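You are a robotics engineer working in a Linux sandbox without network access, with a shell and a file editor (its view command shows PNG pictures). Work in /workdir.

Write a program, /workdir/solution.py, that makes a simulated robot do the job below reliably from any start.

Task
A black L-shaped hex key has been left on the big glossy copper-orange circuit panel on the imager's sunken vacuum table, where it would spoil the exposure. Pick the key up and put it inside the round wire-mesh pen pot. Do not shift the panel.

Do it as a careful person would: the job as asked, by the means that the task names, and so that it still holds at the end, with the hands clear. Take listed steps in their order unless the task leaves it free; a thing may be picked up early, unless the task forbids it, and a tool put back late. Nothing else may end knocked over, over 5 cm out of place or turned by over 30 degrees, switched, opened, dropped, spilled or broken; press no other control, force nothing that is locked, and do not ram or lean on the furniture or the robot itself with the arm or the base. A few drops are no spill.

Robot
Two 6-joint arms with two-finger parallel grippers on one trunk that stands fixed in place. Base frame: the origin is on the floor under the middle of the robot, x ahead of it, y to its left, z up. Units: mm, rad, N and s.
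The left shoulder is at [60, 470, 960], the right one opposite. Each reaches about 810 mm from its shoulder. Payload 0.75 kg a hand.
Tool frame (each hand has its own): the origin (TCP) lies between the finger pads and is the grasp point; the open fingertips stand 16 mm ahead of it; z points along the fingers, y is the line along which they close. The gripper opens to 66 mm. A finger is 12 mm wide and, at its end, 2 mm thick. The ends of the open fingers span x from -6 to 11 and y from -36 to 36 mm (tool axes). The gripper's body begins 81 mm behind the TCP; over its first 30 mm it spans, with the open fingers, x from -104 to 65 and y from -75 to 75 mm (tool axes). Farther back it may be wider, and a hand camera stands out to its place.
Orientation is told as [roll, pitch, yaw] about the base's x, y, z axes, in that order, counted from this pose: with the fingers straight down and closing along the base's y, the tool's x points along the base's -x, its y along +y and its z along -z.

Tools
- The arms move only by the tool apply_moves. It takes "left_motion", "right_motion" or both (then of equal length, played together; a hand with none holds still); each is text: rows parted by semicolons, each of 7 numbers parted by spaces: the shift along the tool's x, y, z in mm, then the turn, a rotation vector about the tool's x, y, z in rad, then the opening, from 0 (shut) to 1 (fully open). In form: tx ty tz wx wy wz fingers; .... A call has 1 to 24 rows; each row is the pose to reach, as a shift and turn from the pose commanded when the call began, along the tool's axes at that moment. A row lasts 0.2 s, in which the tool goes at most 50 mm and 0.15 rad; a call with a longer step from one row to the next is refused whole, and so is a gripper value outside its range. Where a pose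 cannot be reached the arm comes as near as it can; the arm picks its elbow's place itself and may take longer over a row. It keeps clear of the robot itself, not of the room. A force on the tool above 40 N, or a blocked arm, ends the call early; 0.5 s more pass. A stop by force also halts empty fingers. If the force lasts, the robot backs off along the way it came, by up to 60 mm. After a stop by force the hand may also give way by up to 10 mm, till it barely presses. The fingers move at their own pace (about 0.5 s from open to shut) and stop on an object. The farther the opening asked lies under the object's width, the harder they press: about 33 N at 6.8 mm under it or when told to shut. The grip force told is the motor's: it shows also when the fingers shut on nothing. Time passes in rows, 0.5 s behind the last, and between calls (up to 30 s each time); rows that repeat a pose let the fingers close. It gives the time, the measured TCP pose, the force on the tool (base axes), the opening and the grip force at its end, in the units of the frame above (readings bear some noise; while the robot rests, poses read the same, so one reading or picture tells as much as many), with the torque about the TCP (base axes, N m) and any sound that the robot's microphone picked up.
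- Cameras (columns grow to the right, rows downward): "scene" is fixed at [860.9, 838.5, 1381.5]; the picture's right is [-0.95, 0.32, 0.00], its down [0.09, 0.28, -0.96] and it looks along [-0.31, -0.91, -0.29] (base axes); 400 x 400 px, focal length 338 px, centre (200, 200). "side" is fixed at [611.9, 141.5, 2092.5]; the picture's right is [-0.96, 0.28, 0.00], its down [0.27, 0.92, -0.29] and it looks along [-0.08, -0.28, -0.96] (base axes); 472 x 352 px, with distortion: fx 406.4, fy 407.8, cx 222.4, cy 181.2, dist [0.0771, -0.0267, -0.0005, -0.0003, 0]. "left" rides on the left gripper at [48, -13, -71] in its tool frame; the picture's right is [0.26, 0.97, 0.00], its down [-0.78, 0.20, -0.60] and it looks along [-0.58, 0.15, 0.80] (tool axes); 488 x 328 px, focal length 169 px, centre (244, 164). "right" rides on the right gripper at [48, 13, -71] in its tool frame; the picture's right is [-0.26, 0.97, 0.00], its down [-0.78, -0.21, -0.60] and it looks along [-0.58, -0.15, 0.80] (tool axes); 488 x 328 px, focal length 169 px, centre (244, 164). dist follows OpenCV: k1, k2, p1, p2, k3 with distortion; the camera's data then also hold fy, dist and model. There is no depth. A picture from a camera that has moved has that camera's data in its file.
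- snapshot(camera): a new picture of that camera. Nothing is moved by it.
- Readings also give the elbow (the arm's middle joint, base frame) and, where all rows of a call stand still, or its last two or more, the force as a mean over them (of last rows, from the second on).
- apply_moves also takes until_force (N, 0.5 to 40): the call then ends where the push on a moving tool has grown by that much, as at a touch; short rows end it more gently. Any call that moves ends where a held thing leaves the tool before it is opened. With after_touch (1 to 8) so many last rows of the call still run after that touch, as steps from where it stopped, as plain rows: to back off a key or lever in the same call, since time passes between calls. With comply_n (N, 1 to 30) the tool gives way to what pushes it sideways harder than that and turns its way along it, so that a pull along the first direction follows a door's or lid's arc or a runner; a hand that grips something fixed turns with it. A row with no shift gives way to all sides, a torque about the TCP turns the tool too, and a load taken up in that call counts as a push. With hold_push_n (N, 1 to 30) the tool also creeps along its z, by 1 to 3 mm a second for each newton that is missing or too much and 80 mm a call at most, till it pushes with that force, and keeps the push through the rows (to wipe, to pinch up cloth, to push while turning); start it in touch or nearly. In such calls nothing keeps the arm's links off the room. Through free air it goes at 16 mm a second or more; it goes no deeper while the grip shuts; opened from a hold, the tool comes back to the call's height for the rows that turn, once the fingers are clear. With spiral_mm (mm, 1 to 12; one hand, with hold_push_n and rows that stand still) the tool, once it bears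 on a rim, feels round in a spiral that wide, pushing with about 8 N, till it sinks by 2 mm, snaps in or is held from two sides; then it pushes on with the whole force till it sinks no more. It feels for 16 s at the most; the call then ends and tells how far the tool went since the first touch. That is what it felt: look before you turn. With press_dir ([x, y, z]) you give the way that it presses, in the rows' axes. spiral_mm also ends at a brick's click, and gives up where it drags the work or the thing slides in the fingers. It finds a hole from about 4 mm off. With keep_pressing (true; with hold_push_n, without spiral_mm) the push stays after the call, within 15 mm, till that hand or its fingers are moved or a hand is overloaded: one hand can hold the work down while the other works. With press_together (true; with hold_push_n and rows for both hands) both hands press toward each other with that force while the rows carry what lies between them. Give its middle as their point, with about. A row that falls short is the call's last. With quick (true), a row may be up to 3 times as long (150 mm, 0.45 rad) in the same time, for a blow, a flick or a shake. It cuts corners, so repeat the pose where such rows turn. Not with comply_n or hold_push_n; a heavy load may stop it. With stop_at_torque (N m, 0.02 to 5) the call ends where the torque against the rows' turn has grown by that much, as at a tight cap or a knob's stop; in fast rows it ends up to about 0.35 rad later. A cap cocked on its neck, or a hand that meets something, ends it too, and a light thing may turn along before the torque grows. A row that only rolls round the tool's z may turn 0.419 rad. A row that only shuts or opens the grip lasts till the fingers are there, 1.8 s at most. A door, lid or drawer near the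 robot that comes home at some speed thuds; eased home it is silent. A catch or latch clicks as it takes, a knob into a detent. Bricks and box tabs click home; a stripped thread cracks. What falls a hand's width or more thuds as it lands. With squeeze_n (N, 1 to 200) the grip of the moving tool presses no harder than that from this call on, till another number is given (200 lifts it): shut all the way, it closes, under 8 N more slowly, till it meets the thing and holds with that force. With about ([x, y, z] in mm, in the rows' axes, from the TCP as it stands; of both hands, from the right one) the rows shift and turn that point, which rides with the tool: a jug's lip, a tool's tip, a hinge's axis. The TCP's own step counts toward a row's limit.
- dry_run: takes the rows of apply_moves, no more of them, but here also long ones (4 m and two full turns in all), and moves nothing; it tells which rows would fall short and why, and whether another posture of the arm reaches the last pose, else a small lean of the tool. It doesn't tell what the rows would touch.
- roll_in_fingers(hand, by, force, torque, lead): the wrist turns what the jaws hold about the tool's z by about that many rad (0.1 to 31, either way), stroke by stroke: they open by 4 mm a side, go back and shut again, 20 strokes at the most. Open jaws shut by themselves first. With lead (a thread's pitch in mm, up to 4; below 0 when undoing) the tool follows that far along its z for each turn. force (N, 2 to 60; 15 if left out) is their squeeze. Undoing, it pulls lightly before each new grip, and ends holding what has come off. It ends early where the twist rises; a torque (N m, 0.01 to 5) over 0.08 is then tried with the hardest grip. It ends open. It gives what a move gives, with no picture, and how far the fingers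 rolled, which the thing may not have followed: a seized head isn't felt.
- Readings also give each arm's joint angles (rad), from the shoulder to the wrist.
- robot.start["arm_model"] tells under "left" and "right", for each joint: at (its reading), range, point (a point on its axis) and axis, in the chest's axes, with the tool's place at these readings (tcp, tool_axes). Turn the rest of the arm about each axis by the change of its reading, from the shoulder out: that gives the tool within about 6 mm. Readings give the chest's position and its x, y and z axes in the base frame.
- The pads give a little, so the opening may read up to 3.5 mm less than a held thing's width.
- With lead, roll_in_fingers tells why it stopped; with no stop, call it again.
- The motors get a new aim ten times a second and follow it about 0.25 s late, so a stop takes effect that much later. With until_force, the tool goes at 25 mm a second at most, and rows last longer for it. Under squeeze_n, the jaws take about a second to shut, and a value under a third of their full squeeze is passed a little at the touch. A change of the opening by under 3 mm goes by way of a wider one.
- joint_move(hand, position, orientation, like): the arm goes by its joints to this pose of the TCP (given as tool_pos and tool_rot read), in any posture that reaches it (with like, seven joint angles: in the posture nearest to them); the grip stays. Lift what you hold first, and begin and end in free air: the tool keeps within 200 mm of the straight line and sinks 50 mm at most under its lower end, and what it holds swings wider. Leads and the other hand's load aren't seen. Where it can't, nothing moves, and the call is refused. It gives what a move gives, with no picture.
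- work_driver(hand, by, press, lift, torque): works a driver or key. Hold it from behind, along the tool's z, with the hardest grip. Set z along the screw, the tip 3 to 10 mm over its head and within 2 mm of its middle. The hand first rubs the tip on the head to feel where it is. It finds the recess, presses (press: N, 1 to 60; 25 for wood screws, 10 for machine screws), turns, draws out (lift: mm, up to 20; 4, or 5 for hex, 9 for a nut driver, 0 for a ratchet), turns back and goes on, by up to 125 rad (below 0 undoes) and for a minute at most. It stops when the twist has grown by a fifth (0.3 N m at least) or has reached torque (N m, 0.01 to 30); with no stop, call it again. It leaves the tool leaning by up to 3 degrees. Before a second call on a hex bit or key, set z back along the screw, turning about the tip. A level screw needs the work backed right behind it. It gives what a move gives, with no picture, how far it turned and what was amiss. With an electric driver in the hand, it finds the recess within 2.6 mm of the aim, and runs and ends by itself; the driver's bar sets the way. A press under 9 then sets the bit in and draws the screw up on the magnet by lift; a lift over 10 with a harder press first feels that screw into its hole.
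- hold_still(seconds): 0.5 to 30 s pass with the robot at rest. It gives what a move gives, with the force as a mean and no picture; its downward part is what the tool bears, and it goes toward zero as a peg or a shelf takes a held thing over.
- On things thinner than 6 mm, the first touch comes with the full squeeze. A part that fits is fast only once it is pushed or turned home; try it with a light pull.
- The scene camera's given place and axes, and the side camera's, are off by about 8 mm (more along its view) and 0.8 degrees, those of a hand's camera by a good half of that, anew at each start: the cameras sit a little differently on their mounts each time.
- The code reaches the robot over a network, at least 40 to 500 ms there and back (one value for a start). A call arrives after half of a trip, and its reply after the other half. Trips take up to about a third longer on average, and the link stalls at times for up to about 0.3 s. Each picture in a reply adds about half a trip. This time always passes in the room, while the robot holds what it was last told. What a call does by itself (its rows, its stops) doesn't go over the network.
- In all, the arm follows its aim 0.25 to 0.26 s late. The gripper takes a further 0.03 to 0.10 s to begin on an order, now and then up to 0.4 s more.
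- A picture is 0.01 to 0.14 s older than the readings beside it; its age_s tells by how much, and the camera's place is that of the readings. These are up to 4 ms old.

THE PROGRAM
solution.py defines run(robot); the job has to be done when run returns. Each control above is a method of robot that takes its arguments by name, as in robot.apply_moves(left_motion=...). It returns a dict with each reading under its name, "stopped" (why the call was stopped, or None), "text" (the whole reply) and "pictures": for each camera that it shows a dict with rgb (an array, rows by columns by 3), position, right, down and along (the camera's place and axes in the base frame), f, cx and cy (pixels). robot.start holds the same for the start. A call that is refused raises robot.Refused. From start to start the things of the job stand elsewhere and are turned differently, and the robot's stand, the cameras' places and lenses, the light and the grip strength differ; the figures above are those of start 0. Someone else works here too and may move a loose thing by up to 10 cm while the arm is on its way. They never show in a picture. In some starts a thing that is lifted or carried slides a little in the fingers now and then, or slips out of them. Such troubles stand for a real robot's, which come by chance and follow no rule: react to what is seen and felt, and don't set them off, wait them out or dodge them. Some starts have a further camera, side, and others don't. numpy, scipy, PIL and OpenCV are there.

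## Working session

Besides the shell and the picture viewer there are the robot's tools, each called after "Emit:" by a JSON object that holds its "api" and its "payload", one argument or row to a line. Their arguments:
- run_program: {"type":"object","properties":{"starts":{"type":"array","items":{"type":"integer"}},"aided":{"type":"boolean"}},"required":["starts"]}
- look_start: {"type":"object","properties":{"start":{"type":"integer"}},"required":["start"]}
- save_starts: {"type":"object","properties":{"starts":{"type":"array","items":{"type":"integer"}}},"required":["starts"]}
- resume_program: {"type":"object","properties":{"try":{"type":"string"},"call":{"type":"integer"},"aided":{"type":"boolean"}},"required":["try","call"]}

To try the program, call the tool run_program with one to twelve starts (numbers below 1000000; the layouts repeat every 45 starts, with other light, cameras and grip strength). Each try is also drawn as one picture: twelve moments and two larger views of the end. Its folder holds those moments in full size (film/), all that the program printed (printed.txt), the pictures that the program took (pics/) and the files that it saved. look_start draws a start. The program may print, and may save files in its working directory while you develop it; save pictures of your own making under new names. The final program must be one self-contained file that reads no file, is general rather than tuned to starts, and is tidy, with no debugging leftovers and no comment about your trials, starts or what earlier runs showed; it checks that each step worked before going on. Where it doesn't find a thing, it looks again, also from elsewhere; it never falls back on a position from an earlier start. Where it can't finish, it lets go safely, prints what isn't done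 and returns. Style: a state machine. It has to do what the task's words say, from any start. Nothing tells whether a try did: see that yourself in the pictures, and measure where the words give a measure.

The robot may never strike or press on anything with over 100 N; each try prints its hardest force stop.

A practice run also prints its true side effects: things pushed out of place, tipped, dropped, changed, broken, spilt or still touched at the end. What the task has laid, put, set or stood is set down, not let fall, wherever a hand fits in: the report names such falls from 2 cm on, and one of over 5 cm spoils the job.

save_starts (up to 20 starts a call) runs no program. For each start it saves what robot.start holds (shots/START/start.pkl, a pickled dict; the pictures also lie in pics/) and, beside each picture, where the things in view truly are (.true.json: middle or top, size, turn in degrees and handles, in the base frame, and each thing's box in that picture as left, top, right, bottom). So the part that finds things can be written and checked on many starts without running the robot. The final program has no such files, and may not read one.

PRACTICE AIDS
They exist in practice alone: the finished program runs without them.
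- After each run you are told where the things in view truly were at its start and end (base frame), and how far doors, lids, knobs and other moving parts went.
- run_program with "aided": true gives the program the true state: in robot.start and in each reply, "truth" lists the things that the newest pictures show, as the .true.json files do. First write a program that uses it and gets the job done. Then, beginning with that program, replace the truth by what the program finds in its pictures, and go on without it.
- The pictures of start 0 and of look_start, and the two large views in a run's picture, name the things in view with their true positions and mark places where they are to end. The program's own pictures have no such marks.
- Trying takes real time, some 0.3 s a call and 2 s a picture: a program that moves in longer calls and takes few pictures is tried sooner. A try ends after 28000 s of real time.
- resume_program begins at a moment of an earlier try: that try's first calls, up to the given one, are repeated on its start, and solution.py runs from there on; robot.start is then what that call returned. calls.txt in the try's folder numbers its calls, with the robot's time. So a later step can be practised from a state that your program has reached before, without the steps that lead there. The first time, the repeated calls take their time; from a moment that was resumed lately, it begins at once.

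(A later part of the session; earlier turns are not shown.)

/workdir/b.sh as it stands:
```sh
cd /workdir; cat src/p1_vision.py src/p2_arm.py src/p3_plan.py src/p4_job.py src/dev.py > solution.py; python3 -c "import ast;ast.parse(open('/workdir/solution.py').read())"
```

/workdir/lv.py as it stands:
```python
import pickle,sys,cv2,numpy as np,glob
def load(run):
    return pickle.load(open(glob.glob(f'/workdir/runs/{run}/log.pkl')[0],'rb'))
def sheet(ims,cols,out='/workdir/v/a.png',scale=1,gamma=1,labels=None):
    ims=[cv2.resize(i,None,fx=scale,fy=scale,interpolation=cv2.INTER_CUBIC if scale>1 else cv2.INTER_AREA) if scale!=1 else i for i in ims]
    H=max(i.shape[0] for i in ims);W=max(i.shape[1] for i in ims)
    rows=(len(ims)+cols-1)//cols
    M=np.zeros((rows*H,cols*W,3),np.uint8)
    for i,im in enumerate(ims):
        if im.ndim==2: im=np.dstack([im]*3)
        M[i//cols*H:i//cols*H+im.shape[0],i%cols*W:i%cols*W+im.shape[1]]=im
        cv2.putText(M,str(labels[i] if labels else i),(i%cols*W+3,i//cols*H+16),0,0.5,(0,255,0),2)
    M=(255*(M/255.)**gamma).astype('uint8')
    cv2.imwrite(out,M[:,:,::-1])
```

Emit:
{"api": "resume_program", "payload": {
  "try": "023_start6",
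  "call": 111,
  "aided": true
}}

```text
start 6: the program ran to its end; ended at 235 s after 56 calls; force stops 0; side effects: none; picture: runs/024_start6/film.png
truly, at the start (base frame, mm): large hex key middle [547.0, -199.0, 878.0], turned -90.0 degrees; pen pot middle [472.0, 134.0, 949.0], turned 71.0 degrees; circuit panel middle [691.0, -329.0, 874.0], turned -90.0 degrees
truly, at the end (base frame, mm): large hex key middle [494.0, 129.0, 952.0], turned -171.0 degrees; pen pot middle [472.0, 134.0, 949.0], turned 71.0 degrees; circuit panel middle [691.0, -329.0, 874.0], turned -90.0 degrees; cordless mouse middle [398.0, -770.0, 920.0], turned -96.0 degrees; hard mouse mat middle [405.0, -797.0, 901.0], turned -89.0 degrees
truly, parts that move: vacuum table slides from 0 (shut) to 760 (open) mm: 0 at the start, 0 to 0 on the way, 0 at the end
The hex key stands in the pen pot.
```

```bash
cd /workdir && python3 summ2.py '024*'; bash b.sh
```

```text
024_start6 235s FIND_K@161 |l L77 -1 45 0 c1.0 .84 .85 .81 T[-0.,-1.9,3.2] .66 P0.70 rim0.96 T[1.5,0.2,8.4] P0.82 area290 {}
```

Emit:
{"api": "run_program", "payload": {
  "starts": [51,68,60,62,70,71,65,46,47,49,52,53],
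  "aided": true
}}

```text
start 51: the program ran to its end; ended at 320 s after 214 calls; force stops 0; side effects: none; picture: runs/025_start51/film.png
truly, at the start (base frame, mm): large hex key middle [547.0, -199.0, 878.0], turned -90.0 degrees; pen pot middle [472.0, 134.0, 949.0], turned 71.0 degrees; circuit panel middle [691.0, -329.0, 874.0], turned -90.0 degrees
truly, at the end (base frame, mm): large hex key middle [494.0, 123.0, 952.0], turned 176.0 degrees; pen pot middle [471.0, 134.0, 949.0], turned 70.0 degrees; circuit panel middle [691.0, -329.0, 874.0], turned -90.0 degrees; cordless mouse middle [398.0, -770.0, 920.0], turned -96.0 degrees; hard mouse mat middle [405.0, -797.0, 901.0], turned -89.0 degrees; vacuum switch middle [300.0, -720.0, 801.0], turned to 0.0 degrees (shut 0.0, open 90.0)
truly, parts that move: vacuum switch turns from 0 (shut) to 90 (open) degrees: 0 at the start, 0 to 0 on the way, 0 at the end; vacuum table slides from 0 (shut) to 760 (open) mm: 0 at the start, 0 to 0 on the way, 0 at the end
The hex key stands in the pen pot.

start 68: the program ran to its end; ended at 198 s after 141 calls; force stops 0; side effects: none; picture: runs/025_start68/film.png
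truly, at the start (base frame, mm): large hex key middle [685.0, -130.0, 877.0], turned -90.0 degrees; pen pot middle [506.0, 82.0, 950.0], turned 144.0 degrees; circuit panel middle [829.0, -260.0, 873.0], turned -90.0 degrees
truly, at the end (base frame, mm): large hex key middle [506.0, 65.0, 953.0], turned 106.0 degrees; pen pot middle [506.0, 83.0, 950.0], turned 146.0 degrees; circuit panel middle [829.0, -260.0, 873.0], turned -90.0 degrees; cordless mouse middle [448.0, -770.0, 920.0], turned -96.0 degrees
truly, parts that move: vacuum table slides from 0 (shut) to 760 (open) mm: 0 at the start, 0 to 0 on the way, -0 at the end
The hex key stands in the pen pot.

start 60: the program ran to its end; ended at 359 s after 253 calls; force stops 0; side effects: none; picture: runs/025_start60/film.png
truly, at the start (base frame, mm): large hex key middle [603.0, -130.0, 878.0], turned -91.0 degrees; pen pot middle [552.0, 178.0, 949.0], turned -103.0 degrees; circuit panel middle [745.0, -260.0, 874.0], turned -90.0 degrees
truly, at the end (base frame, mm): large hex key middle [568.0, 171.0, 952.0], turned -149.0 degrees; pen pot middle [552.0, 178.0, 949.0], turned -103.0 degrees; circuit panel middle [745.0, -260.0, 874.0], turned -90.0 degrees; cordless mouse middle [448.0, -770.0, 920.0], turned -96.0 degrees
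truly, parts that move: vacuum table slides from 0 (shut) to 760 (open) mm: 0 at the start, 0 to 0 on the way, 0 at the end
The hex key stands in the pen pot.

start 62: the program ran to its end; ended at 212 s after 145 calls; force stops 0; side effects: none; picture: runs/025_start62/film.png
truly, at the start (base frame, mm): large hex key middle [647.0, -147.0, 878.0], turned -90.0 degrees; pen pot middle [478.0, 312.0, 949.0], turned -166.0 degrees; circuit panel middle [791.0, -277.0, 874.0], turned -90.0 degrees; cordless mouse middle [498.0, -720.0, 920.0], turned -96.0 degrees; vacuum switch middle [400.0, -670.0, 801.0], turned to 0.0 degrees (shut 0.0, open 90.0); hard mouse mat middle [506.0, -747.0, 901.0], turned -89.0 degrees
truly, at the end (base frame, mm): large hex key middle [468.0, 319.0, 945.0], turned 59.0 degrees; pen pot middle [473.0, 319.0, 949.0], turned -168.0 degrees; circuit panel middle [791.0, -277.0, 874.0], turned -90.0 degrees; cordless mouse middle [498.0, -720.0, 920.0], turned -96.0 degrees; vacuum switch middle [400.0, -670.0, 801.0], turned to 0.0 degrees (shut 0.0, open 90.0); hard mouse mat middle [506.0, -747.0, 901.0], turned -89.0 degrees; panel cleaner switch middle [-31.0, 680.0, 1008.0], turned to 0.0 degrees (shut 0.0, open 60.0)
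truly, parts that move: vacuum switch turns from 0 (shut) to 90 (open) degrees: 0 at the start, 0 to 0 on the way, 0 at the end; panel cleaner switch turns from 0 (shut) to 60 (open) degrees: 0 at the start, 0 to 0 on the way, 0 at the end; vacuum table slides from 0 (shut) to 760 (open) mm: 0 at the start, 0 to 0 on the way, -0 at the end
The hex key stands in the pen pot.

start 70: the program ran to its end; ended at 277 s after 196 calls; force stops 0; side effects: none; picture: runs/025_start70/film.png
truly, at the start (base frame, mm): large hex key middle [602.0, -130.0, 878.0], turned -90.0 degrees; pen pot middle [444.0, 184.0, 949.0], turned -112.0 degrees; circuit panel middle [746.0, -260.0, 874.0], turned -90.0 degrees
truly, at the end (base frame, mm): large hex key middle [433.0, 170.0, 952.0], turned 43.0 degrees; pen pot middle [444.0, 184.0, 949.0], turned -112.0 degrees; circuit panel middle [746.0, -260.0, 874.0], turned -90.0 degrees; cordless mouse middle [448.0, -770.0, 920.0], turned -96.0 degrees; hard mouse mat middle [456.0, -797.0, 901.0], turned -89.0 degrees; vacuum switch middle [350.0, -720.0, 801.0], turned to 0.0 degrees (shut 0.0, open 90.0)
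truly, parts that move: vacuum switch turns from 0 (shut) to 90 (open) degrees: 0 at the start, 0 to 0 on the way, 0 at the end; vacuum table slides from 0 (shut) to 760 (open) mm: 0 at the start, 0 to 0 on the way, 0 at the end
The hex key stands in the pen pot.

start 71: the program ran to its end; ended at 212 s after 146 calls; force stops 0; side effects: none; picture: runs/025_start71/film.png
truly, at the start (base frame, mm): large hex key middle [497.0, 5.0, 878.0], turned -90.0 degrees; pen pot middle [479.0, 403.0, 949.0], turned 111.0 degrees; circuit panel middle [641.0, -125.0, 874.0], turned -90.0 degrees; cordless mouse middle [348.0, -570.0, 920.0], turned -96.0 degrees; hard mouse mat middle [356.0, -597.0, 901.0], turned -89.0 degrees; vacuum switch middle [250.0, -520.0, 801.0], turned to 0.0 degrees (shut 0.0, open 90.0)
truly, at the end (base frame, mm): large hex key middle [497.0, 413.0, 951.0], turned -128.0 degrees; pen pot middle [480.0, 402.0, 949.0], turned 111.0 degrees; circuit panel middle [641.0, -125.0, 874.0], turned -90.0 degrees; cordless mouse middle [348.0, -570.0, 920.0], turned -96.0 degrees; hard mouse mat middle [356.0, -597.0, 901.0], turned -89.0 degrees; vacuum switch middle [250.0, -520.0, 801.0], turned to 0.0 degrees (shut 0.0, open 90.0)
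truly, parts that move: vacuum switch turns from 0 (shut) to 90 (open) degrees: 0 at the start, 0 to 0 on the way, 0 at the end; vacuum table slides from 0 (shut) to 760 (open) mm: 0 at the start, 0 to 0 on the way, 0 at the end
The hex key stands in the pen pot.

start 65: the program ran to its end; ended at 324 s after 205 calls; force stops 0; side effects: none; picture: runs/025_start65/film.png
truly, at the start (base frame, mm): large hex key middle [601.0, -80.0, 878.0], turned -90.0 degrees; pen pot middle [602.0, 217.0, 949.0], turned -65.0 degrees; circuit panel middle [745.0, -210.0, 874.0], turned -90.0 degrees; cordless mouse middle [448.0, -720.0, 920.0], turned -96.0 degrees; hard mouse mat middle [456.0, -747.0, 901.0], turned -89.0 degrees; vacuum switch middle [350.0, -670.0, 801.0], turned to 0.0 degrees (shut 0.0, open 90.0)
truly, at the end (base frame, mm): large hex key middle [607.0, 197.0, 952.0], turned -176.0 degrees; pen pot middle [600.0, 217.0, 949.0], turned -65.0 degrees; circuit panel middle [745.0, -210.0, 874.0], turned -90.0 degrees; cordless mouse middle [448.0, -720.0, 920.0], turned -96.0 degrees; hard mouse mat middle [456.0, -747.0, 901.0], turned -89.0 degrees; vacuum switch middle [350.0, -670.0, 801.0], turned to 0.0 degrees (shut 0.0, open 90.0)
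truly, parts that move: vacuum switch turns from 0 (shut) to 90 (open) degrees: 0 at the start, 0 to 0 on the way, 0 at the end; vacuum table slides from 0 (shut) to 760 (open) mm: 0 at the start, 0 to 0 on the way, 0 at the end
The hex key stands in the pen pot.

start 46: the program ran to its end; ended at 250 s after 154 calls; force stops 0; side effects: none; picture: runs/025_start46/film.png
truly, at the start (base frame, mm): large hex key middle [582.0, -130.0, 877.0], turned -90.0 degrees; pen pot middle [440.0, 212.0, 949.0], turned -36.0 degrees; circuit panel middle [726.0, -260.0, 873.0], turned -90.0 degrees
truly, at the end (base frame, mm): large hex key middle [456.0, 214.0, 950.0], turned -153.0 degrees; pen pot middle [440.0, 212.0, 949.0], turned -36.0 degrees; circuit panel middle [726.0, -260.0, 873.0], turned -90.0 degrees; cordless mouse middle [348.0, -770.0, 920.0], turned -96.0 degrees; hard mouse mat middle [356.0, -797.0, 901.0], turned -89.0 degrees
truly, parts that move: vacuum table slides from 0 (shut) to 760 (open) mm: 0 at the start, 0 to 0 on the way, 0 at the end
The hex key stands in the pen pot.

start 47: the program ran to its end; ended at 235 s after 138 calls; force stops 0; side effects: none; picture: runs/025_start47/film.png
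truly, at the start (base frame, mm): large hex key middle [645.0, -130.0, 877.0], turned -90.0 degrees; pen pot middle [444.0, 126.0, 949.0], turned 155.0 degrees; circuit panel middle [789.0, -260.0, 873.0], turned -90.0 degrees
truly, at the end (base frame, mm): large hex key middle [427.0, 114.0, 952.0], turned 59.0 degrees; pen pot middle [443.0, 129.0, 949.0], turned 157.0 degrees; circuit panel middle [789.0, -260.0, 873.0], turned -90.0 degrees; cordless mouse middle [448.0, -770.0, 920.0], turned -96.0 degrees; hard mouse mat middle [455.0, -797.0, 901.0], turned -89.0 degrees
truly, parts that move: vacuum switch turns from 0 (shut) to 90 (open) degrees: 0 at the start, 0 to 0 on the way, 0 at the end; vacuum table slides from 0 (shut) to 760 (open) mm: 0 at the start, 0 to 0 on the way, -0 at the end
The hex key stands in the pen pot.

start 49: the program ran to its end; ended at 195 s after 141 calls; force stops 0; side effects: none; picture: runs/025_start49/film.png
truly, at the start (base frame, mm): large hex key middle [597.0, -162.0, 878.0], turned -90.0 degrees; pen pot middle [572.0, 190.0, 949.0], turned -161.0 degrees; circuit panel middle [741.0, -292.0, 874.0], turned -90.0 degrees; cordless mouse middle [448.0, -720.0, 920.0], turned -96.0 degrees; hard mouse mat middle [456.0, -747.0, 901.0], turned -89.0 degrees; vacuum switch middle [350.0, -670.0, 801.0], turned to 0.0 degrees (shut 0.0, open 90.0); imager start button middle [353.0, -770.0, 800.0], slid to -0.0 (shut 0.0, open 4.0); imager stop button middle [353.0, -850.0, 800.0], slid to -0.0 (shut 0.0, open 4.0)
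truly, at the end (base frame, mm): large hex key middle [594.0, 182.0, 952.0], turned 180.0 degrees; pen pot middle [571.0, 189.0, 949.0], turned -161.0 degrees; circuit panel middle [741.0, -292.0, 874.0], turned -90.0 degrees; cordless mouse middle [448.0, -720.0, 920.0], turned -96.0 degrees; hard mouse mat middle [456.0, -747.0, 901.0], turned -89.0 degrees; vacuum switch middle [350.0, -670.0, 801.0], turned to 0.0 degrees (shut 0.0, open 90.0)
truly, parts that move: vacuum switch turns from 0 (shut) to 90 (open) degrees: 0 at the start, 0 to 0 on the way, 0 at the end; imager start button slides from 0 (shut) to 4 (open) mm: -0 at the start, -0 to -0 on the way, -0 at the end; imager stop button slides from 0 (shut) to 4 (open) mm: -0 at the start, -0 to -0 on the way, -0 at the end; vacuum table slides from 0 (shut) to 760 (open) mm: 0 at the start, 0 to 0 on the way, 0 at the end
The hex key stands in the pen pot.

start 52: the program ran to its end; ended at 264 s after 188 calls; force stops 0; side effects: none; picture: runs/025_start52/film.png
truly, at the start (base frame, mm): large hex key middle [647.0, -118.0, 878.0], turned -90.0 degrees; pen pot middle [631.0, 131.0, 950.0], turned 138.0 degrees; circuit panel middle [791.0, -248.0, 874.0], turned -90.0 degrees
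truly, at the end (base frame, mm): large hex key middle [634.0, 115.0, 953.0], turned -90.0 degrees; pen pot middle [631.0, 131.0, 950.0], turned 138.0 degrees; circuit panel middle [791.0, -248.0, 874.0], turned -90.0 degrees; cordless mouse middle [498.0, -720.0, 920.0], turned -96.0 degrees; vacuum switch middle [400.0, -670.0, 801.0], turned to 0.0 degrees (shut 0.0, open 90.0); hard mouse mat middle [505.0, -747.0, 901.0], turned -89.0 degrees; panel cleaner switch middle [-31.0, 680.0, 1008.0], turned to 0.0 degrees (shut 0.0, open 60.0)
truly, parts that move: vacuum switch turns from 0 (shut) to 90 (open) degrees: 0 at the start, 0 to 0 on the way, 0 at the end; vacuum table slides from 0 (shut) to 760 (open) mm: 0 at the start, 0 to 0 on the way, 0 at the end; panel cleaner switch turns from 0 (shut) to 60 (open) degrees: 0 at the start, 0 to 0 on the way, 0 at the end
The hex key stands in the pen pot.

start 53: the program ran to its end; ended at 726 s after 374 calls; force stops 0; side effects: none; picture: runs/025_start53/film.png
truly, at the start (base frame, mm): large hex key middle [610.0, -80.0, 877.0], turned -90.0 degrees; pen pot middle [548.0, 138.0, 949.0], turned -92.0 degrees; circuit panel middle [754.0, -210.0, 873.0], turned -90.0 degrees
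truly, at the end (base frame, mm): large hex key middle [384.0, -164.0, 903.0], turned -90.0 degrees; pen pot middle [548.0, 138.0, 949.0], turned -92.0 degrees; circuit panel middle [754.0, -210.0, 873.0], turned -90.0 degrees; cordless mouse middle [398.0, -720.0, 920.0], turned -96.0 degrees; hard mouse mat middle [405.0, -747.0, 901.0], turned -89.0 degrees; vacuum switch middle [300.0, -670.0, 801.0], turned to 0.0 degrees (shut 0.0, open 90.0)
truly, parts that move: vacuum switch turns from 0 (shut) to 90 (open) degrees: 0 at the start, 0 to 0 on the way, 0 at the end; vacuum table slides from 0 (shut) to 760 (open) mm: 0 at the start, 0 to 0 on the way, -0 at the end
Not done: the hex key is not in the pen pot; the key would not go into the pot.
```

```bash
cd /workdir && python3 summ2.py '025*' | cut -c1-900
```

```text
025_start46 250s FIND_P@15 P0.84 FIND_K@28 |r S22 1 28 0 c1.0 .58 .63 .56 |r L32 1 40 0 c1.0 .70 .73 |r S22 1 28 0 c1.0 .67 .58 .58 T[1.2,0.4,-1.4] .45 L[-0.4,0.6,-0.1] T[0.5,-1.8,-0.9] .88 |l L77 -1 45 0 c1.0 .92 .85 .85 T[-0.2,-1.1,3.,] .47 P0.70 rim0.96 T[0.7,1.7,-1.8] P0.50 area381 {}
025_start47 235s FIND_P@17 P0.75 FIND_K@30 |r S22 1 43 0 c1.0 .75 .71 .73 T[1.1,0.4,4.,] .56 L[0.4,0.1,-0.4] T[1.4,0.8,-1.6] .91 |l L77 -1 45 0 c0.6 .93 .60 |l L77 -1 45 0 c0.19 .93 .81 .75 T[0.5,-2.2,3.3] .50 P0.70 rim0.85 T[0.1,-0.3,2.8] P0.52 area333 {'pen': [-1.0, 3.0, 2.0]}
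025_start49 195s FIND_P@11 P0.77 FIND_K@22 |r S22 1 22 0 c1.0 .62 .11 FIND_K@63 |r S22 1 19 0 c1.0 .53 .53 .47 T[1.7,0.4,6.3] .54 L[-0.6,0.3,0.,] T[2.6,1.4,1.9] .87 |l L77 -1 45 0 c1.0 .93 .87 .88 T[0.2,-1.1,3.,] .61 P0.62 rim0.93 T[1.4,0.8,5.5] P0.65 area315 {'pen': [-1.0, -1.0, 0.0]}
025_start51 319s FIND_P@14 P0.58 P0.64 FIND_K@31 |r L32 1 19 0 c1.0 .69 .73 .72 T[1.1,0.4,5.,] .52 L[-0.1,-0.3,-0.1] T[-0.6,0.3,7.,] .93 |l L77 -1 45 0 c1.0 .92 .89 .88 T[0.1,0.1,2.5] .66 STOP(stopped in row 14 (left hand): the held thing left the tool;) EXC carry_to_pot Slipped() RECOVE@161 FIND_K@163 |r L32 1 19 0 c1.0 .93 .92 .93 T[-0.4,0.7,4.8] .89 T[0.1,-0.1,3.3] .94 |l L77 -1 45 0 c0.83 .93 .90 .88 T[-0.1,-0.8,2.6] .66 P0.53 rim0.94 T[1.4,0.2,5.4] P0.44 area323 {'pen': [-1.0, 0.0, -1.0]}
025_start52 264s FIND_P@13 P0.69 FIND_K@24 |r S22 1 46 0 c1.0 .51 .11 FIND_K@68 |r S22 1 25 0 c0.99 .62 .52 .50 T[0.5,-0.3,0.6] .36 L[1.2,0.,-0.2] T[-0.1,-0.4,-0.2] .90 |l L77 -1 45 0 c1.0 .95 .89 .88 T[0.4,0.3,1.2] .66 EXC pinch Slipped() RECOVE@173 FIND_K@176 |l L77 -1 45 0 c1.0 .95 .89 .89 T[-0.3,-0.2,1.7] .67 P0.58 rim0.71 T[0.4,-0.4,8.,] P0.57 area343 {}
025_start53 726s FIND_P@14 P0.63 FIND_K@25 |r S22 1 43 0 c1.0 .38 .52 .64 T[1.6,0.1,1.2] .40 L[-0.4,0.2,-0.,] T[0.1,-0.8,5.8] .78 |l L77 -1 45 0 c1.0 .89 |l L77 -1 45 0 c0.63 .89 .77 .77 T[-0.2,-0.6,3.9] .57 P0.68 SWING1.35 P0.36 P-0.06 FIND_P@186 P0.76 P0.18 FIND_P@200 P0.60 P0.26 FIND_P@214 P0.58 P0.70 P0.28 P-0.04 FIND_P@241 P0.69 P0.18 FIND_P@254 P0.63 P0.25 FIND_P@269 P0.58 P0.69 P0.28 FIND_P@292 P0.61 P0.19 FIND_P@307 P0.59 P0.67 P0.36 P0.06 FIND_P@333 P0.73 P0.23 FIND_P@349 P0.64 P0.22 FIND_P@364 P0.60 P0.22 FIND_P@378 P0.60 P0.65 P0.24 FIND_P@399 P0.58 P0.70 P0.36 P-0.00 FIND_P@425 P0.70 P0.20 FIND_P@440 P0.60 P0.21 FIND_P@455 P0.57 P0.71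 P0.36 P0.69 P0.28 FIND_P@488 P0.64 P0.25 FIND_P@503 P0.56 P0.67 P0.40 P0.12 FIND_P@529 P0.65 P0.20 FIND_P@544 P0.62 P0.23 FIND_P@558 P0.62 P0.24 FIND_P@573 P0.62 P0.19 FIND_P@587 P0.59 P0.70 P0.38 P0.00 FIND_P@611 P0.75 P0.20 FIND_P@626 P0.63 P0
025_start60 358s FIND_P@14 P0.76 FIND_K@25 |r S22 1 28 0 c1.0 .69 .08 FIND_K@61 |r S22 1 19 0 c1.0 .64 .56 .45 T[0.7,-0.8,0.6] .37 L[0.3,-0.7,0.,] STOP(stopped in row 9 (right hand): the held thing left the tool;) EXC pinch Slipped() RECOVE@187 FIND_K@190 |r S22 1 19 0 c1.0 .62 .57 .54 T[0.9,0.8,-1.4] .31 L[0.1,0.4,-0.1] T[0.3,-1.5,2.7] .92 |l L77 -1 45 0 c1.0 .95 .85 .83 T[2.1,-2.4,2.5] .64 P0.72 rim0.97 T[2.8,1.5,7.7] P0.45 area220 {}
025_start62 212s FIND_P@11 P0.85 FIND_K@22 |r S22 1 40 0 c1.0 .59 .62 .59 T[1.7,1.2,3.1] .51 L[-0.3,-0.6,-0.,] T[1.,1.4,2.4] .74 |l L77 -1 45 0 c1.0 .93 .76 |l L77 -1 45 0 c1.0 .94 .88 .87 T[-0.4,-0.2,1.8] .66 P0.73 rim0.9 T[-2.7,-0.4,-3.1] P0.80 area448 {'pen': [-5.0, 7.0, -2.0]}
025_start65 324s FIND_P@11 P0.74 FIND_K@23 |r S22 1 34 0 c1.0 .61 .50 .62 T[2.2,0.7,6.9] .37 L[-0.4,-0.7,-0.4] T[1.5,0.7,6.8] .88 |l L77 -1 45 0 c1.0 .95 .02 FIND_K@130 |l L77 -1 45 0 c0.82 .95 .87 .87 T[-0.3,-1.4,4.6] .65 STOP(stopped in row 11 (left hand): the held thing left the tool;) EXC carry_to_pot Slipped() RECOVE@182 FIND_K@183 |l L77 -1 45 0 c0.63 .94 .84 .84 T[0.1,-0.6,5.,] .63 STOP(stopped in row 2 (left hand): the held thing left the tool; ) EXC carry_to_pot Slipped() RECOVE@227 FIND_K@228 |l L77 -1 45 0 c0.48 .93 .87 .85 T[0.6,-0.2,4.2] .61 P0.68 rim0.78 T[-1.1,0.4,6.,] P0.44 area239 {'pen': [-2.0, 0.0, 0.0]}
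025_start68 198s FIND_P@14 P0.63 FIND_K@25 |r S22 1 49 0 c0.91 .51 .69 .66 T[1.3,-0.2,3.6] .39 L[0.3,-0.1,0.,] T[-0.9,-0.1,0.4] .76 |l L77 -1 45 0 c0.44 .94 |l L77 -1 45 0 c0.75 .93 .79 .77 T[0.8,-1.8,2.9] .57 P0.68 rim0.74 T[0.7,-2.,-5.,] P0.51 area369 {'pen': [0.0, 1.0, 2.0]}
025_start70 277s FIND_P@12 P0.75 FIND_K@23 |r S22 1 31 0 c0.98 .73 .61 |r L32 1 49 0 c0.75 .84 |r S22 1 31 0 c1.0 .66 .57 .59 |r L32 1 49 0 c0.74 .78 .80 |r S22 1 31 0 c1.0 .65 .63 .59 T[1.7,0.1,3.6] .46 L[0.5,-0.3,-0.3] T[0.5,-0.4,2.1] .66 |l L77 -1 45 0 c1.0 .93 .89 .88 T[0.1,-0.4,3.9] .65 STOP(stopped in row 9 (left hand): the held thing left the tool; ) EXC carry_to_pot Slipped() RECOVE@200 FIND_K@201 |l L77 -1 39 -0.15 c0.21 .93 .75 .77 T[0.6,-0.8,4.1] .63 P0.62 rim0.86 T[0.6,-0.6,7.9] P0.60 area304 {}
025_start71 212s FIND_P@12 P0.79 FIND_K@23 |l L32 -1 37 0 c1.0 .66 .49 .50 T[0.3,-0.7,12.7] .63 .69 .61 T[0.5,-1.1,2.9] .55 L[1.,0.3,0.2] T[0.1,-1.7,6.1] .82 |l L77 -1 45 0 c1.0 .93 .88 .87 T[0.5,-0.6,3.,] .64 P0.64 rim0.94 T[-0.,1.5,0.3] P0.44 area304 {'pen': [1.0, -1.0, 0.0]}
```

```bash
cd /workdir && ls && wc -l src/*.py && cat b.sh && cat src/p4_job.py
```

```text
a1.py
a2.py
a3.py
a4.py
a5.py
a6.py
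a7.py
a8.py
b.sh
bad0.pkl
bad1.pkl
base_exp.py
calls.py
cf.py
corners.pkl
cy.py
d1.py
d2.py
d3.py
d4.py
d5.py
d6.py
ds.py
e_.py
ed.py
holds.pkl
k1.pkl
k1.py
k2.pkl
k2.py
k3.py
k4.py
k5.py
k6.py
k7.py
k8.py
k9.py
kin.py
lv.py
man.py
mc.py
mc2.py
mc2.sh
mc2_0.pkl
mc2_1.pkl
mc3.py
mc4.py
mkexp.py
mkres.py
mont.py
moved.py
o1.txt
o2.txt
p1.py
p2.py
p3.py
pics
q1.pkl
q1.py
q2.py
q3.py
q4.py
rel.py
runs
s0.pkl
s1.pkl
say.py
shots
sl.py
sl2.py
sl3.py
sl4.py
slips.py
solution.py
src
src_v1
src_v2
src_v3
st.py
start0
study.py
summ.py
summ2.py
t1.py
t2.py
tips.py
touch.py
v
vk.py
vw.py
   73 src/dev.py
   47 src/e1.py
   11 src/e2.py
   11 src/e3.py
   10 src/e4.py
   44 src/e5.py
  498 src/p1_vision.py
  169 src/p2_arm.py
  321 src/p3_plan.py
  430 src/p4_job.py
 1614 total
cd /workdir; cat src/p1_vision.py src/p2_arm.py src/p3_plan.py src/p4_job.py src/dev.py > solution.py; python3 -c "import ast;ast.parse(open('/workdir/solution.py').read())"


# ---------------------------------------------------------------------------- the job

RIM_SEEN = 0.4                          # the least contrast of the rim round the fingers
KEY_AREA = 90                           # the least that the key covers of the pot's floor
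MAX_STEPS, MAX_SETBACKS = 80, 8


class GiveUp(Exception):
    """The job cannot be finished."""


def apart(one, other):
    return np.linalg.norm((one.middle - other.middle)[:2])


class Job:
    """The state machine. Each state does one step, checks it and returns the next state."""

    def __init__(self, robot):
        self.robot = robot
        self.arms = [Arm(robot, name) for name in HANDS]
        self.fixed_cameras = [name for name in robot.start["pictures"] if name not in HANDS]
        self.yaw = room_yaw(View(robot.start["pictures"]["scene"]))
        self.overviews = []
        self.counter = self.pot = self.key = None
        self.lead = None                # where to look for the key first
        self.confirmed = False          # whether a new search found it where it had seemed lost
        self.grasp = self.laid = None   # the planned grasp, and where it will lay the key
        self.gripped = None             # the key's points, from the fingertips in tool axes
        self.swing = 0.0                # how far it has since swung in the fingers
        self.insertion = self.sighting = None
        self.missed_pot = False         # whether this hold has missed the pot's mouth before
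        self.setbacks, self.trouble = 0, None

    @property
    def holder(self):
        return next((arm for arm in self.arms if arm.holding), None)

    @property
    def load(self):
        return swung(self.gripped, self.swing)

    def nearest_arm(self, point):
        return min(self.arms, key=lambda arm: np.linalg.norm(arm.shoulder - point))

    # ---- moving

    def travel(self, arm, tip, axes, width=FULL_WIDTH):
        """Takes a hand to a pose, with the other one out of its way."""
        for other in self.arms:
            if other is not arm:
                self.park(other)
        self.fly(arm, np.array(tip, float), axes, width)

    @staticmethod
    def fly(arm, tip, axes, width=FULL_WIDTH):
        """Takes a hand to a pose, over everything on the station. Empty fingers open to width."""
        for place in way_up(arm, arm.aim, arm.tilt @ arm.aim_axes, SAFE_Z + KEY_LONG * arm.holding):
            arm.move(place, None, 22)
        if not arm.holding:
            arm.opening = width / FULL_WIDTH
        way = way_up(arm, tip, axes, SAFE_Z)[::-1] + [tip]
        for place in way:
            arm.move(place, axes, 40 if place is way[0] and not arm.holding else 22)

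    def park(self, arm):
        home = arm.shoulder + [240, 0, 200]
        if np.linalg.norm(arm.aim - home) > 40:
            self.fly(arm, home, leaning(0, 0))

    @staticmethod
    def settle(arm, tip, axes, rounds=2):
        """Moves until the fingertips themselves, not only their aim, are over the place."""
        arm.move(tip, axes, 15)
        for _ in range(rounds):
            miss = (tip - arm.tip) * [1, 1, 0]
            if np.linalg.norm(miss) > 2:
                arm.move(arm.aim + miss.clip(-8, 8), None, 10)

    @staticmethod
    def rise(arm, height):
        """Raises the fingertips to a height; the soft arm hangs well under a rising aim."""
        for extra in (15, 3, 3):
            if arm.tip[2] < height - 4:
                goal = arm.aim[2] + height - arm.tip[2] + extra
                for place in way_up(arm, arm.aim, arm.tilt @ arm.aim_axes, goal):
                    arm.move(place, None, 10)

    @staticmethod
    def touch_down(arm, tip, doubt):
        """Lowers the hand until something bears it, then takes the weight off.

        The joints' friction also stalls the hand for a step or two, but without the force
        growing. Gives the aim at which the hand pressed.
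        """
        drift = (arm.aim - arm.tip).clip(-4, 4) * [1, 1, 0]
        arm.move(tip + drift + UP * 12, None, 8)
        heights, free = [np.inf] * 3 + [arm.tip[2]], []
        while arm.aim[2] > tip[2] - doubt - 25 and heights[-1] > tip[2] - doubt:
            miss = ((tip - arm.tip) * [0.5, 0.5, 0]).clip(-1.5, 1.5) * (heights[-1] > tip[2] + 8)
            arm.move(arm.aim + miss - UP * 2.5, None, 5)
            heights.append(arm.tip[2])
            if heights[-2] - heights[-1] > 1.5:
                free.append(arm.support)
            borne = free and arm.support > np.median(free) + 2.7 and heights[-3] - heights[-1] < 1
            if borne or heights[-5] - heights[-1] < 0.8:
                pressing = arm.aim
                arm.move(pressing + UP * 0.9 * max(heights[-1] - pressing[2], 5), None, 5)
                return pressing
        raise Blocked("nothing bears the hand where a surface should be")

    @staticmethod
    def close_in(arm, pressing):
        """Brings resting fingers up to the key just off the panel, so as not to drag that."""
        rest, resting = arm.tip, arm.aim
        while arm.tip[2] < rest[2] + 0.5 and arm.aim[2] < resting[2] + 30:
            drift = ((rest - arm.tip) * [0.5, 0.5, 0]).clip(-1.5, 1.5)
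            arm.move(arm.aim + drift + UP * 2, None, 5)
        arm.set_opening(SNUG_WIDTH)
        arm.move(pressing + UP * 2, None, 4)
        arm.move(resting, None, 5)

    def set_down(self, laid):
        """Lays the held key flat on the surface, lets go and lifts the hand."""
        arm = self.holder
        tip, axes = self.grasp.pose(laid)
        self.rise(arm, CARRY_Z)
        arm.move(np.r_[tip[:2], arm.aim[2]], axes, 15)
        arm.look(self.yaw)
        arm.move(np.r_[tip[:2], CARRY_Z], axes, 12)
        self.touch_down(arm, tip, 16)
        arm.holding, self.key, self.lead = False, laid, laid.middle
        arm.set_opening(20)
        self.rise(arm, CARRY_Z)

    def return_key(self):
        tip, axes = self.grasp.pose(self.key)
        self.fly(self.holder, np.r_[tip[:2], CARRY_Z], axes)
        self.set_down(self.key)

    # ---- looking

    def look_at(self, point, swing, steep):
        """A hand camera's view of the point, or None where no hand gets to see it."""
        arm = self.holder or self.nearest_arm(point)
        pose = viewing_pose(arm, point, swing, steep)
        if pose is None:
            return None
        self.travel(arm, *pose)
        return arm.look(self.yaw)

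    def places_to_look(self, lead, search):
        """The last known place, then what the wide views suggest, then the whole workspace.

        Likely places are looked at twice: aslant, then steeply, which sees behind edges.
        """
        if lead is not None:
            yield from ((lead, False), (lead, True))
        views = [View(self.robot.snapshot(camera=name)["pictures"][name]) for name in self.fixed_cameras]
        views += self.overviews * (lead is None)
        likely = list(likeliest_places([thing for view in views for thing in search(view, REACHABLE)]))
        scan = list(ground_grid(REACHABLE, 170, COUNTER_Z)[1:, 1:].reshape(-1, 3) - [85, 85, 0])
        middle = lead if lead is not None else likely[0] if likely else scan[0]
        scan.sort(key=lambda point: np.linalg.norm(point - middle))
        yield from ((point, steep) for steep in (False, True) for point in likely[:3])
        yield from ((point, True) for point in scan)

    def seek(self, lead, search):
        """Looks at one place after another until a find is clear, or two views agree on it."""
        earlier = []
        for point, steep in self.places_to_look(lead, search):
            for swing in (0.0, 0.5, -0.3):
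                view = self.look_at(point, swing - 0.5 * steep, steep)
                finds = search(view, box_around(point, 160)) if view else []
                finds = [find for find in finds if find.score > SEEN]
                for find in finds:
                    if find.score > SURE or any(apart(find, other) < 20 for other in earlier):
                        return find
                if not finds:
                    break
                earlier, point = earlier + finds, finds[0].middle
        return None

    def refit_key(self, view, shift):
        """The key in a new view: where it was, unless it shows better somewhere near."""
        key = best_posture(view, fit_key(view, self.key, shift, 7.0), self.counter)
        if key.score < SEEN:
            for other in search_key(view, box_around(key.middle, 160), self.counter)[:1]:
                lost, elsewhere = key.score < FAINT, apart(other, key) > 20
                if other.score > SEEN and lost and not elsewhere or other.score > SURE and elsewhere:
                    return other
        return key

    def key_has_moved(self, key):
        return key.side != self.key.side or np.abs(key.points() - self.key.points()).max() > 22

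    # ---- states

    def survey(self):
        """Each hand's camera looks over its half of the station."""
        self.overviews = []
        for arm in self.arms:
            for x, z, lean in ((300, 1150, 0), (460, 1130, 18)):
                self.travel(arm, [x, arm.sign * 190, z], leaning(0, np.radians(lean)))
                self.overviews.append(arm.look(self.yaw))
        self.counter = Counter(self.overviews)
        return self.find_pot

    def find_pot(self):
        pot = self.seek(self.pot and self.pot.middle, search_pot)
        if pot is None:
            raise GiveUp("the pen pot was not found")
        self.pot = pot
        return self.sight_pot if self.holder else self.find_key

    def find_key(self):
        key = self.seek(self.lead, lambda view, box: search_key(view, box, self.counter))
        if key is None:
            raise GiveUp("the hex key was not found")
        self.confirmed = self.key is not None and not self.key_has_moved(key)
        self.key, self.lead = key, key.middle
        return self.choose_grasp

    def choose_grasp(self):
        """Takes the key for the pot if it lies right for that; else plans to lay it so."""
        taker = self.nearest_arm(self.pot.base)
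        if self.counter.margin(self.key.middle) > 0:
            for self.grasp in upright_grasps(taker):
                if self.grasp.comfort(self.key, self.pot, self.counter) > 0.15:
                    return self.approach
        grasps = lifting_grasps(self.arms, self.key)
        for next_hand in (taker, None):
            plan = plan_relay(grasps, self.key, next_hand, self.pot, self.counter)
            if plan is not None:
                self.grasp, self.laid = plan
                return self.approach
        raise Blocked("no hand can take the key where it lies")

    def approach(self):
        """Steers the open fingers in by sight."""
        grasp, arm = self.grasp, self.grasp.arm
        self.travel(arm, grasp.stations(self.key)[0], grasp.pose(self.key)[1], GRASP_WIDTH)
        for step, shift in enumerate((8, 3, 3)):
            if step:
                self.settle(arm, grasp.stations(self.key)[1], grasp.pose(self.key)[1], 1)
            key = self.refit_key(arm.look(self.yaw), shift)
            moved = self.key_has_moved(key)
            if key.score < (SEEN if moved else FAINT):
                if not self.confirmed:
                    return self.find_key
                if moved:
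                    continue
            self.key, self.lead = key, key.middle
            if moved:
                return self.choose_grasp
            if not key.gauged:
                self.key = replace(key, level=key.bend[2] - KEY_RADIUS, gauged=True)
        return self.pinch

    def pinch(self):
        """Sets the fingertips on the surface on both sides of the key and closes them."""
        grasp, arm = self.grasp, self.grasp.arm
        tip, axes = grasp.pose(self.key)
        self.settle(arm, np.r_[tip[:2], arm.aim[2] - 8], axes, 1)
        pressing = self.touch_down(arm, tip, 14)
        if abs(arm.tip[2] - self.key.bend[2]) > 8:
            self.key = replace(self.key, bend=np.r_[self.key.bend[:2], arm.tip[2]],
                               level=arm.tip[2] - KEY_RADIUS)
            return self.approach
        key = self.refit_key(arm.look(self.yaw), 2)
        if key.score > SEEN and self.key_has_moved(key):
            self.key, self.lead = key, key.middle
            self.rise(arm, CARRY_Z)
            return self.choose_grasp
        if self.counter.level(self.key.middle) < COUNTER_Z:
            self.close_in(arm, pressing)
        arm.set_opening(0)
        if not EMPTY_WIDTH < arm.width < 3 * KEY_RADIUS:
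            raise Blocked("the fingers did not close on the key")
        self.key, self.grasp = grasp.gripped(self.key), replace(grasp, skew=0.0)
        self.gripped, self.swing = (self.key.points() - tip) @ axes, 0.0
        arm.holding, self.confirmed, self.missed_pot = True, False, False
        self.rise(arm, CARRY_Z)
        return self.carry_to_pot if grasp.upright else self.lay_down

    def lay_down(self):
        arm = self.holder
        self.set_down(self.laid)
        arm.move(self.grasp.stations(self.key)[0], None, 20)
        key = self.refit_key(arm.look(self.yaw), 6)
        if key.score < SEEN:
            return self.find_key
        self.key, self.lead = key, key.middle
        return self.choose_grasp

    def plan_for_pot(self):
        """Plans the way into the pot, and gives the pose from which to sight it."""
        self.insertion = plan_insertion(self.holder, self.load, self.pot, self.counter)
        if self.insertion is None:
            raise GiveUp("the hand cannot reach into the pot")
        return sighting_place(self.holder, self.insertion[0], self.load, self.pot), self.insertion[0]

    def carry_to_pot(self):
        """Turns the key upright and brings it to just short of the pot."""
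        arm = self.holder
        arm.play(carrying_way(arm, self.load, *self.plan_for_pot(), self.pot, self.counter))
        return self.sight_pot

    def sight_pot(self):
        """Measures the pot from the hand that holds the key."""
        arm = self.holder
        place, axes = self.plan_for_pot()
        self.rise(arm, place[2] - 10)
        arm.move(np.r_[place[:2], max(place[2], arm.aim[2])], axes, 15)
        self.sighting = arm.look(self.yaw)
        found = search_pot(self.sighting, box_around(self.pot.base, 130))
        if not found or found[0].score < FAINT:
            return self.find_pot
        moved = apart(found[0], self.pot) > 25
        self.pot = found[0]
        return self.sight_pot if moved else self.sight_load

    def sight_load(self):
        """Brings the key over the pot and checks that it hangs as the plan takes it to."""
        arm, above = self.holder, self.insertion[0]
        self.settle(arm, np.r_[over_mouth(above, self.load, self.pot, 0)[:2], arm.aim[2]], above, 0)
        view = arm.look(self.yaw)
        view.position, view.axes = arm.mount - TIP, arm.camera_axes
        view.green = np.maximum(view.green, self.sighting.green)    # dark only what rides along
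        swing = swing_in_fingers(view, self.gripped)
        if abs(swing - self.swing) < 0.12:
            return self.stand_in_pot
        self.swing = swing
        return self.sight_pot

    def stand_in_pot(self):
        """Lowers the key's short leg through the mouth to the floor, and lets go."""
        arm, pot = self.holder, self.pot
        above, inside = self.insertion
        likely = swung(self.gripped, max(self.swing, 0.1))      # a slight swing does not show
        self.settle(arm, over_mouth(above, likely, pot, 20), above)
        self.settle(arm, over_mouth(above, likely, pot, -15), above, 1)
        self.settle(arm, pot.base + stand_offset(inside, self.load)[0] + UP * 30, inside, 1)
        view = arm.look(self.yaw)
        pot = fit_pot(view, pot, 3, 3)
        if pot_contrast(view, pot.base[None], 0.0, 60, 0.2)[0, 0] < RIM_SEEN:
            missed_before, self.missed_pot = self.missed_pot, True
            return self.put_back if missed_before else self.sight_pot
        self.touch_down(arm, pot.base + stand_offset(arm.axes, self.load)[0], 20)
        arm.holding, self.lead = False, pot.base
        arm.set_opening(RELEASE_WIDTH)
        self.rise(arm, pot.mouth[2] + 50)
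        return self.check

    def check(self):
        """Looks down into the pot for the key."""
        arm, above = self.grasp.arm, self.insertion[0]
        over_pot = over_mouth(above, self.load, self.pot, 10)
        for place in (over_pot, (over_pot + sighting_place(arm, above, self.load, self.pot)) / 2):
            self.travel(arm, place, above)
            view = arm.look(self.yaw)
            for pot in search_pot(view, box_around(self.pot.base, 130))[:1]:
                if pot.score > FAINT and key_in_pot(view, pot) > KEY_AREA:
                    return None
        return self.find_key

    def put_back(self):
        """Lays the key where it was taken, to be gripped afresh."""
        self.return_key()
        self.count_setback("the key missed the pot's mouth", 4)
        return self.find_pot

    def recover(self):
        """After a slip or a blocked move: frees the hands and takes the job up again."""
        for arm in self.arms:
            if not arm.holding and arm.opening * FULL_WIDTH < RELEASE_WIDTH:
                arm.set_opening(max(arm.width + 6, RELEASE_WIDTH))
            self.rise(arm, CARRY_Z)
        self.count_setback(self.trouble)
        if self.holder:
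            return self.sight_pot if self.grasp.upright else self.lay_down
        if self.pot is None:
            return self.survey
        by_pot = self.insertion is not None and self.pot.gap(self.lead[None]) < 60
        return self.check if by_pot else self.find_key

    # ---- running

    def count_setback(self, reason, weight=1):
        self.setbacks += weight
        if self.setbacks > MAX_SETBACKS:
            raise GiveUp(reason)

    def work(self):
        state = self.survey
        for _ in range(MAX_STEPS):
            try:
                state = state()
            except Slipped:
                if self.holder:
                    self.lead = np.r_[self.holder.tip[:2], COUNTER_Z]
                    self.holder.holding = False
                state, self.trouble = self.recover, "the key keeps slipping from the fingers"
            except (Blocked, self.robot.Refused) as trouble:
                state, self.trouble = self.recover, str(trouble)
            if state is None:
                return
        raise GiveUp("the key would not go into the pot")

    def clear_hands(self):
        """Puts a key that is still held back where it was taken, and parks both arms."""
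        if self.holder:
            self.return_key()
        for arm in self.arms:
            self.park(arm)


def run(robot):
    job = Job(robot)
    try:
        job.work()
        print("The hex key stands in the pen pot.")
    except GiveUp as reason:
        print("Not done: the hex key is not in the pen pot; %s." % reason)
    try:
        job.clear_hands()
    except (Blocked, Slipped, robot.Refused) as trouble:
        print("Not done: the arms are not parked. %s" % trouble)
```

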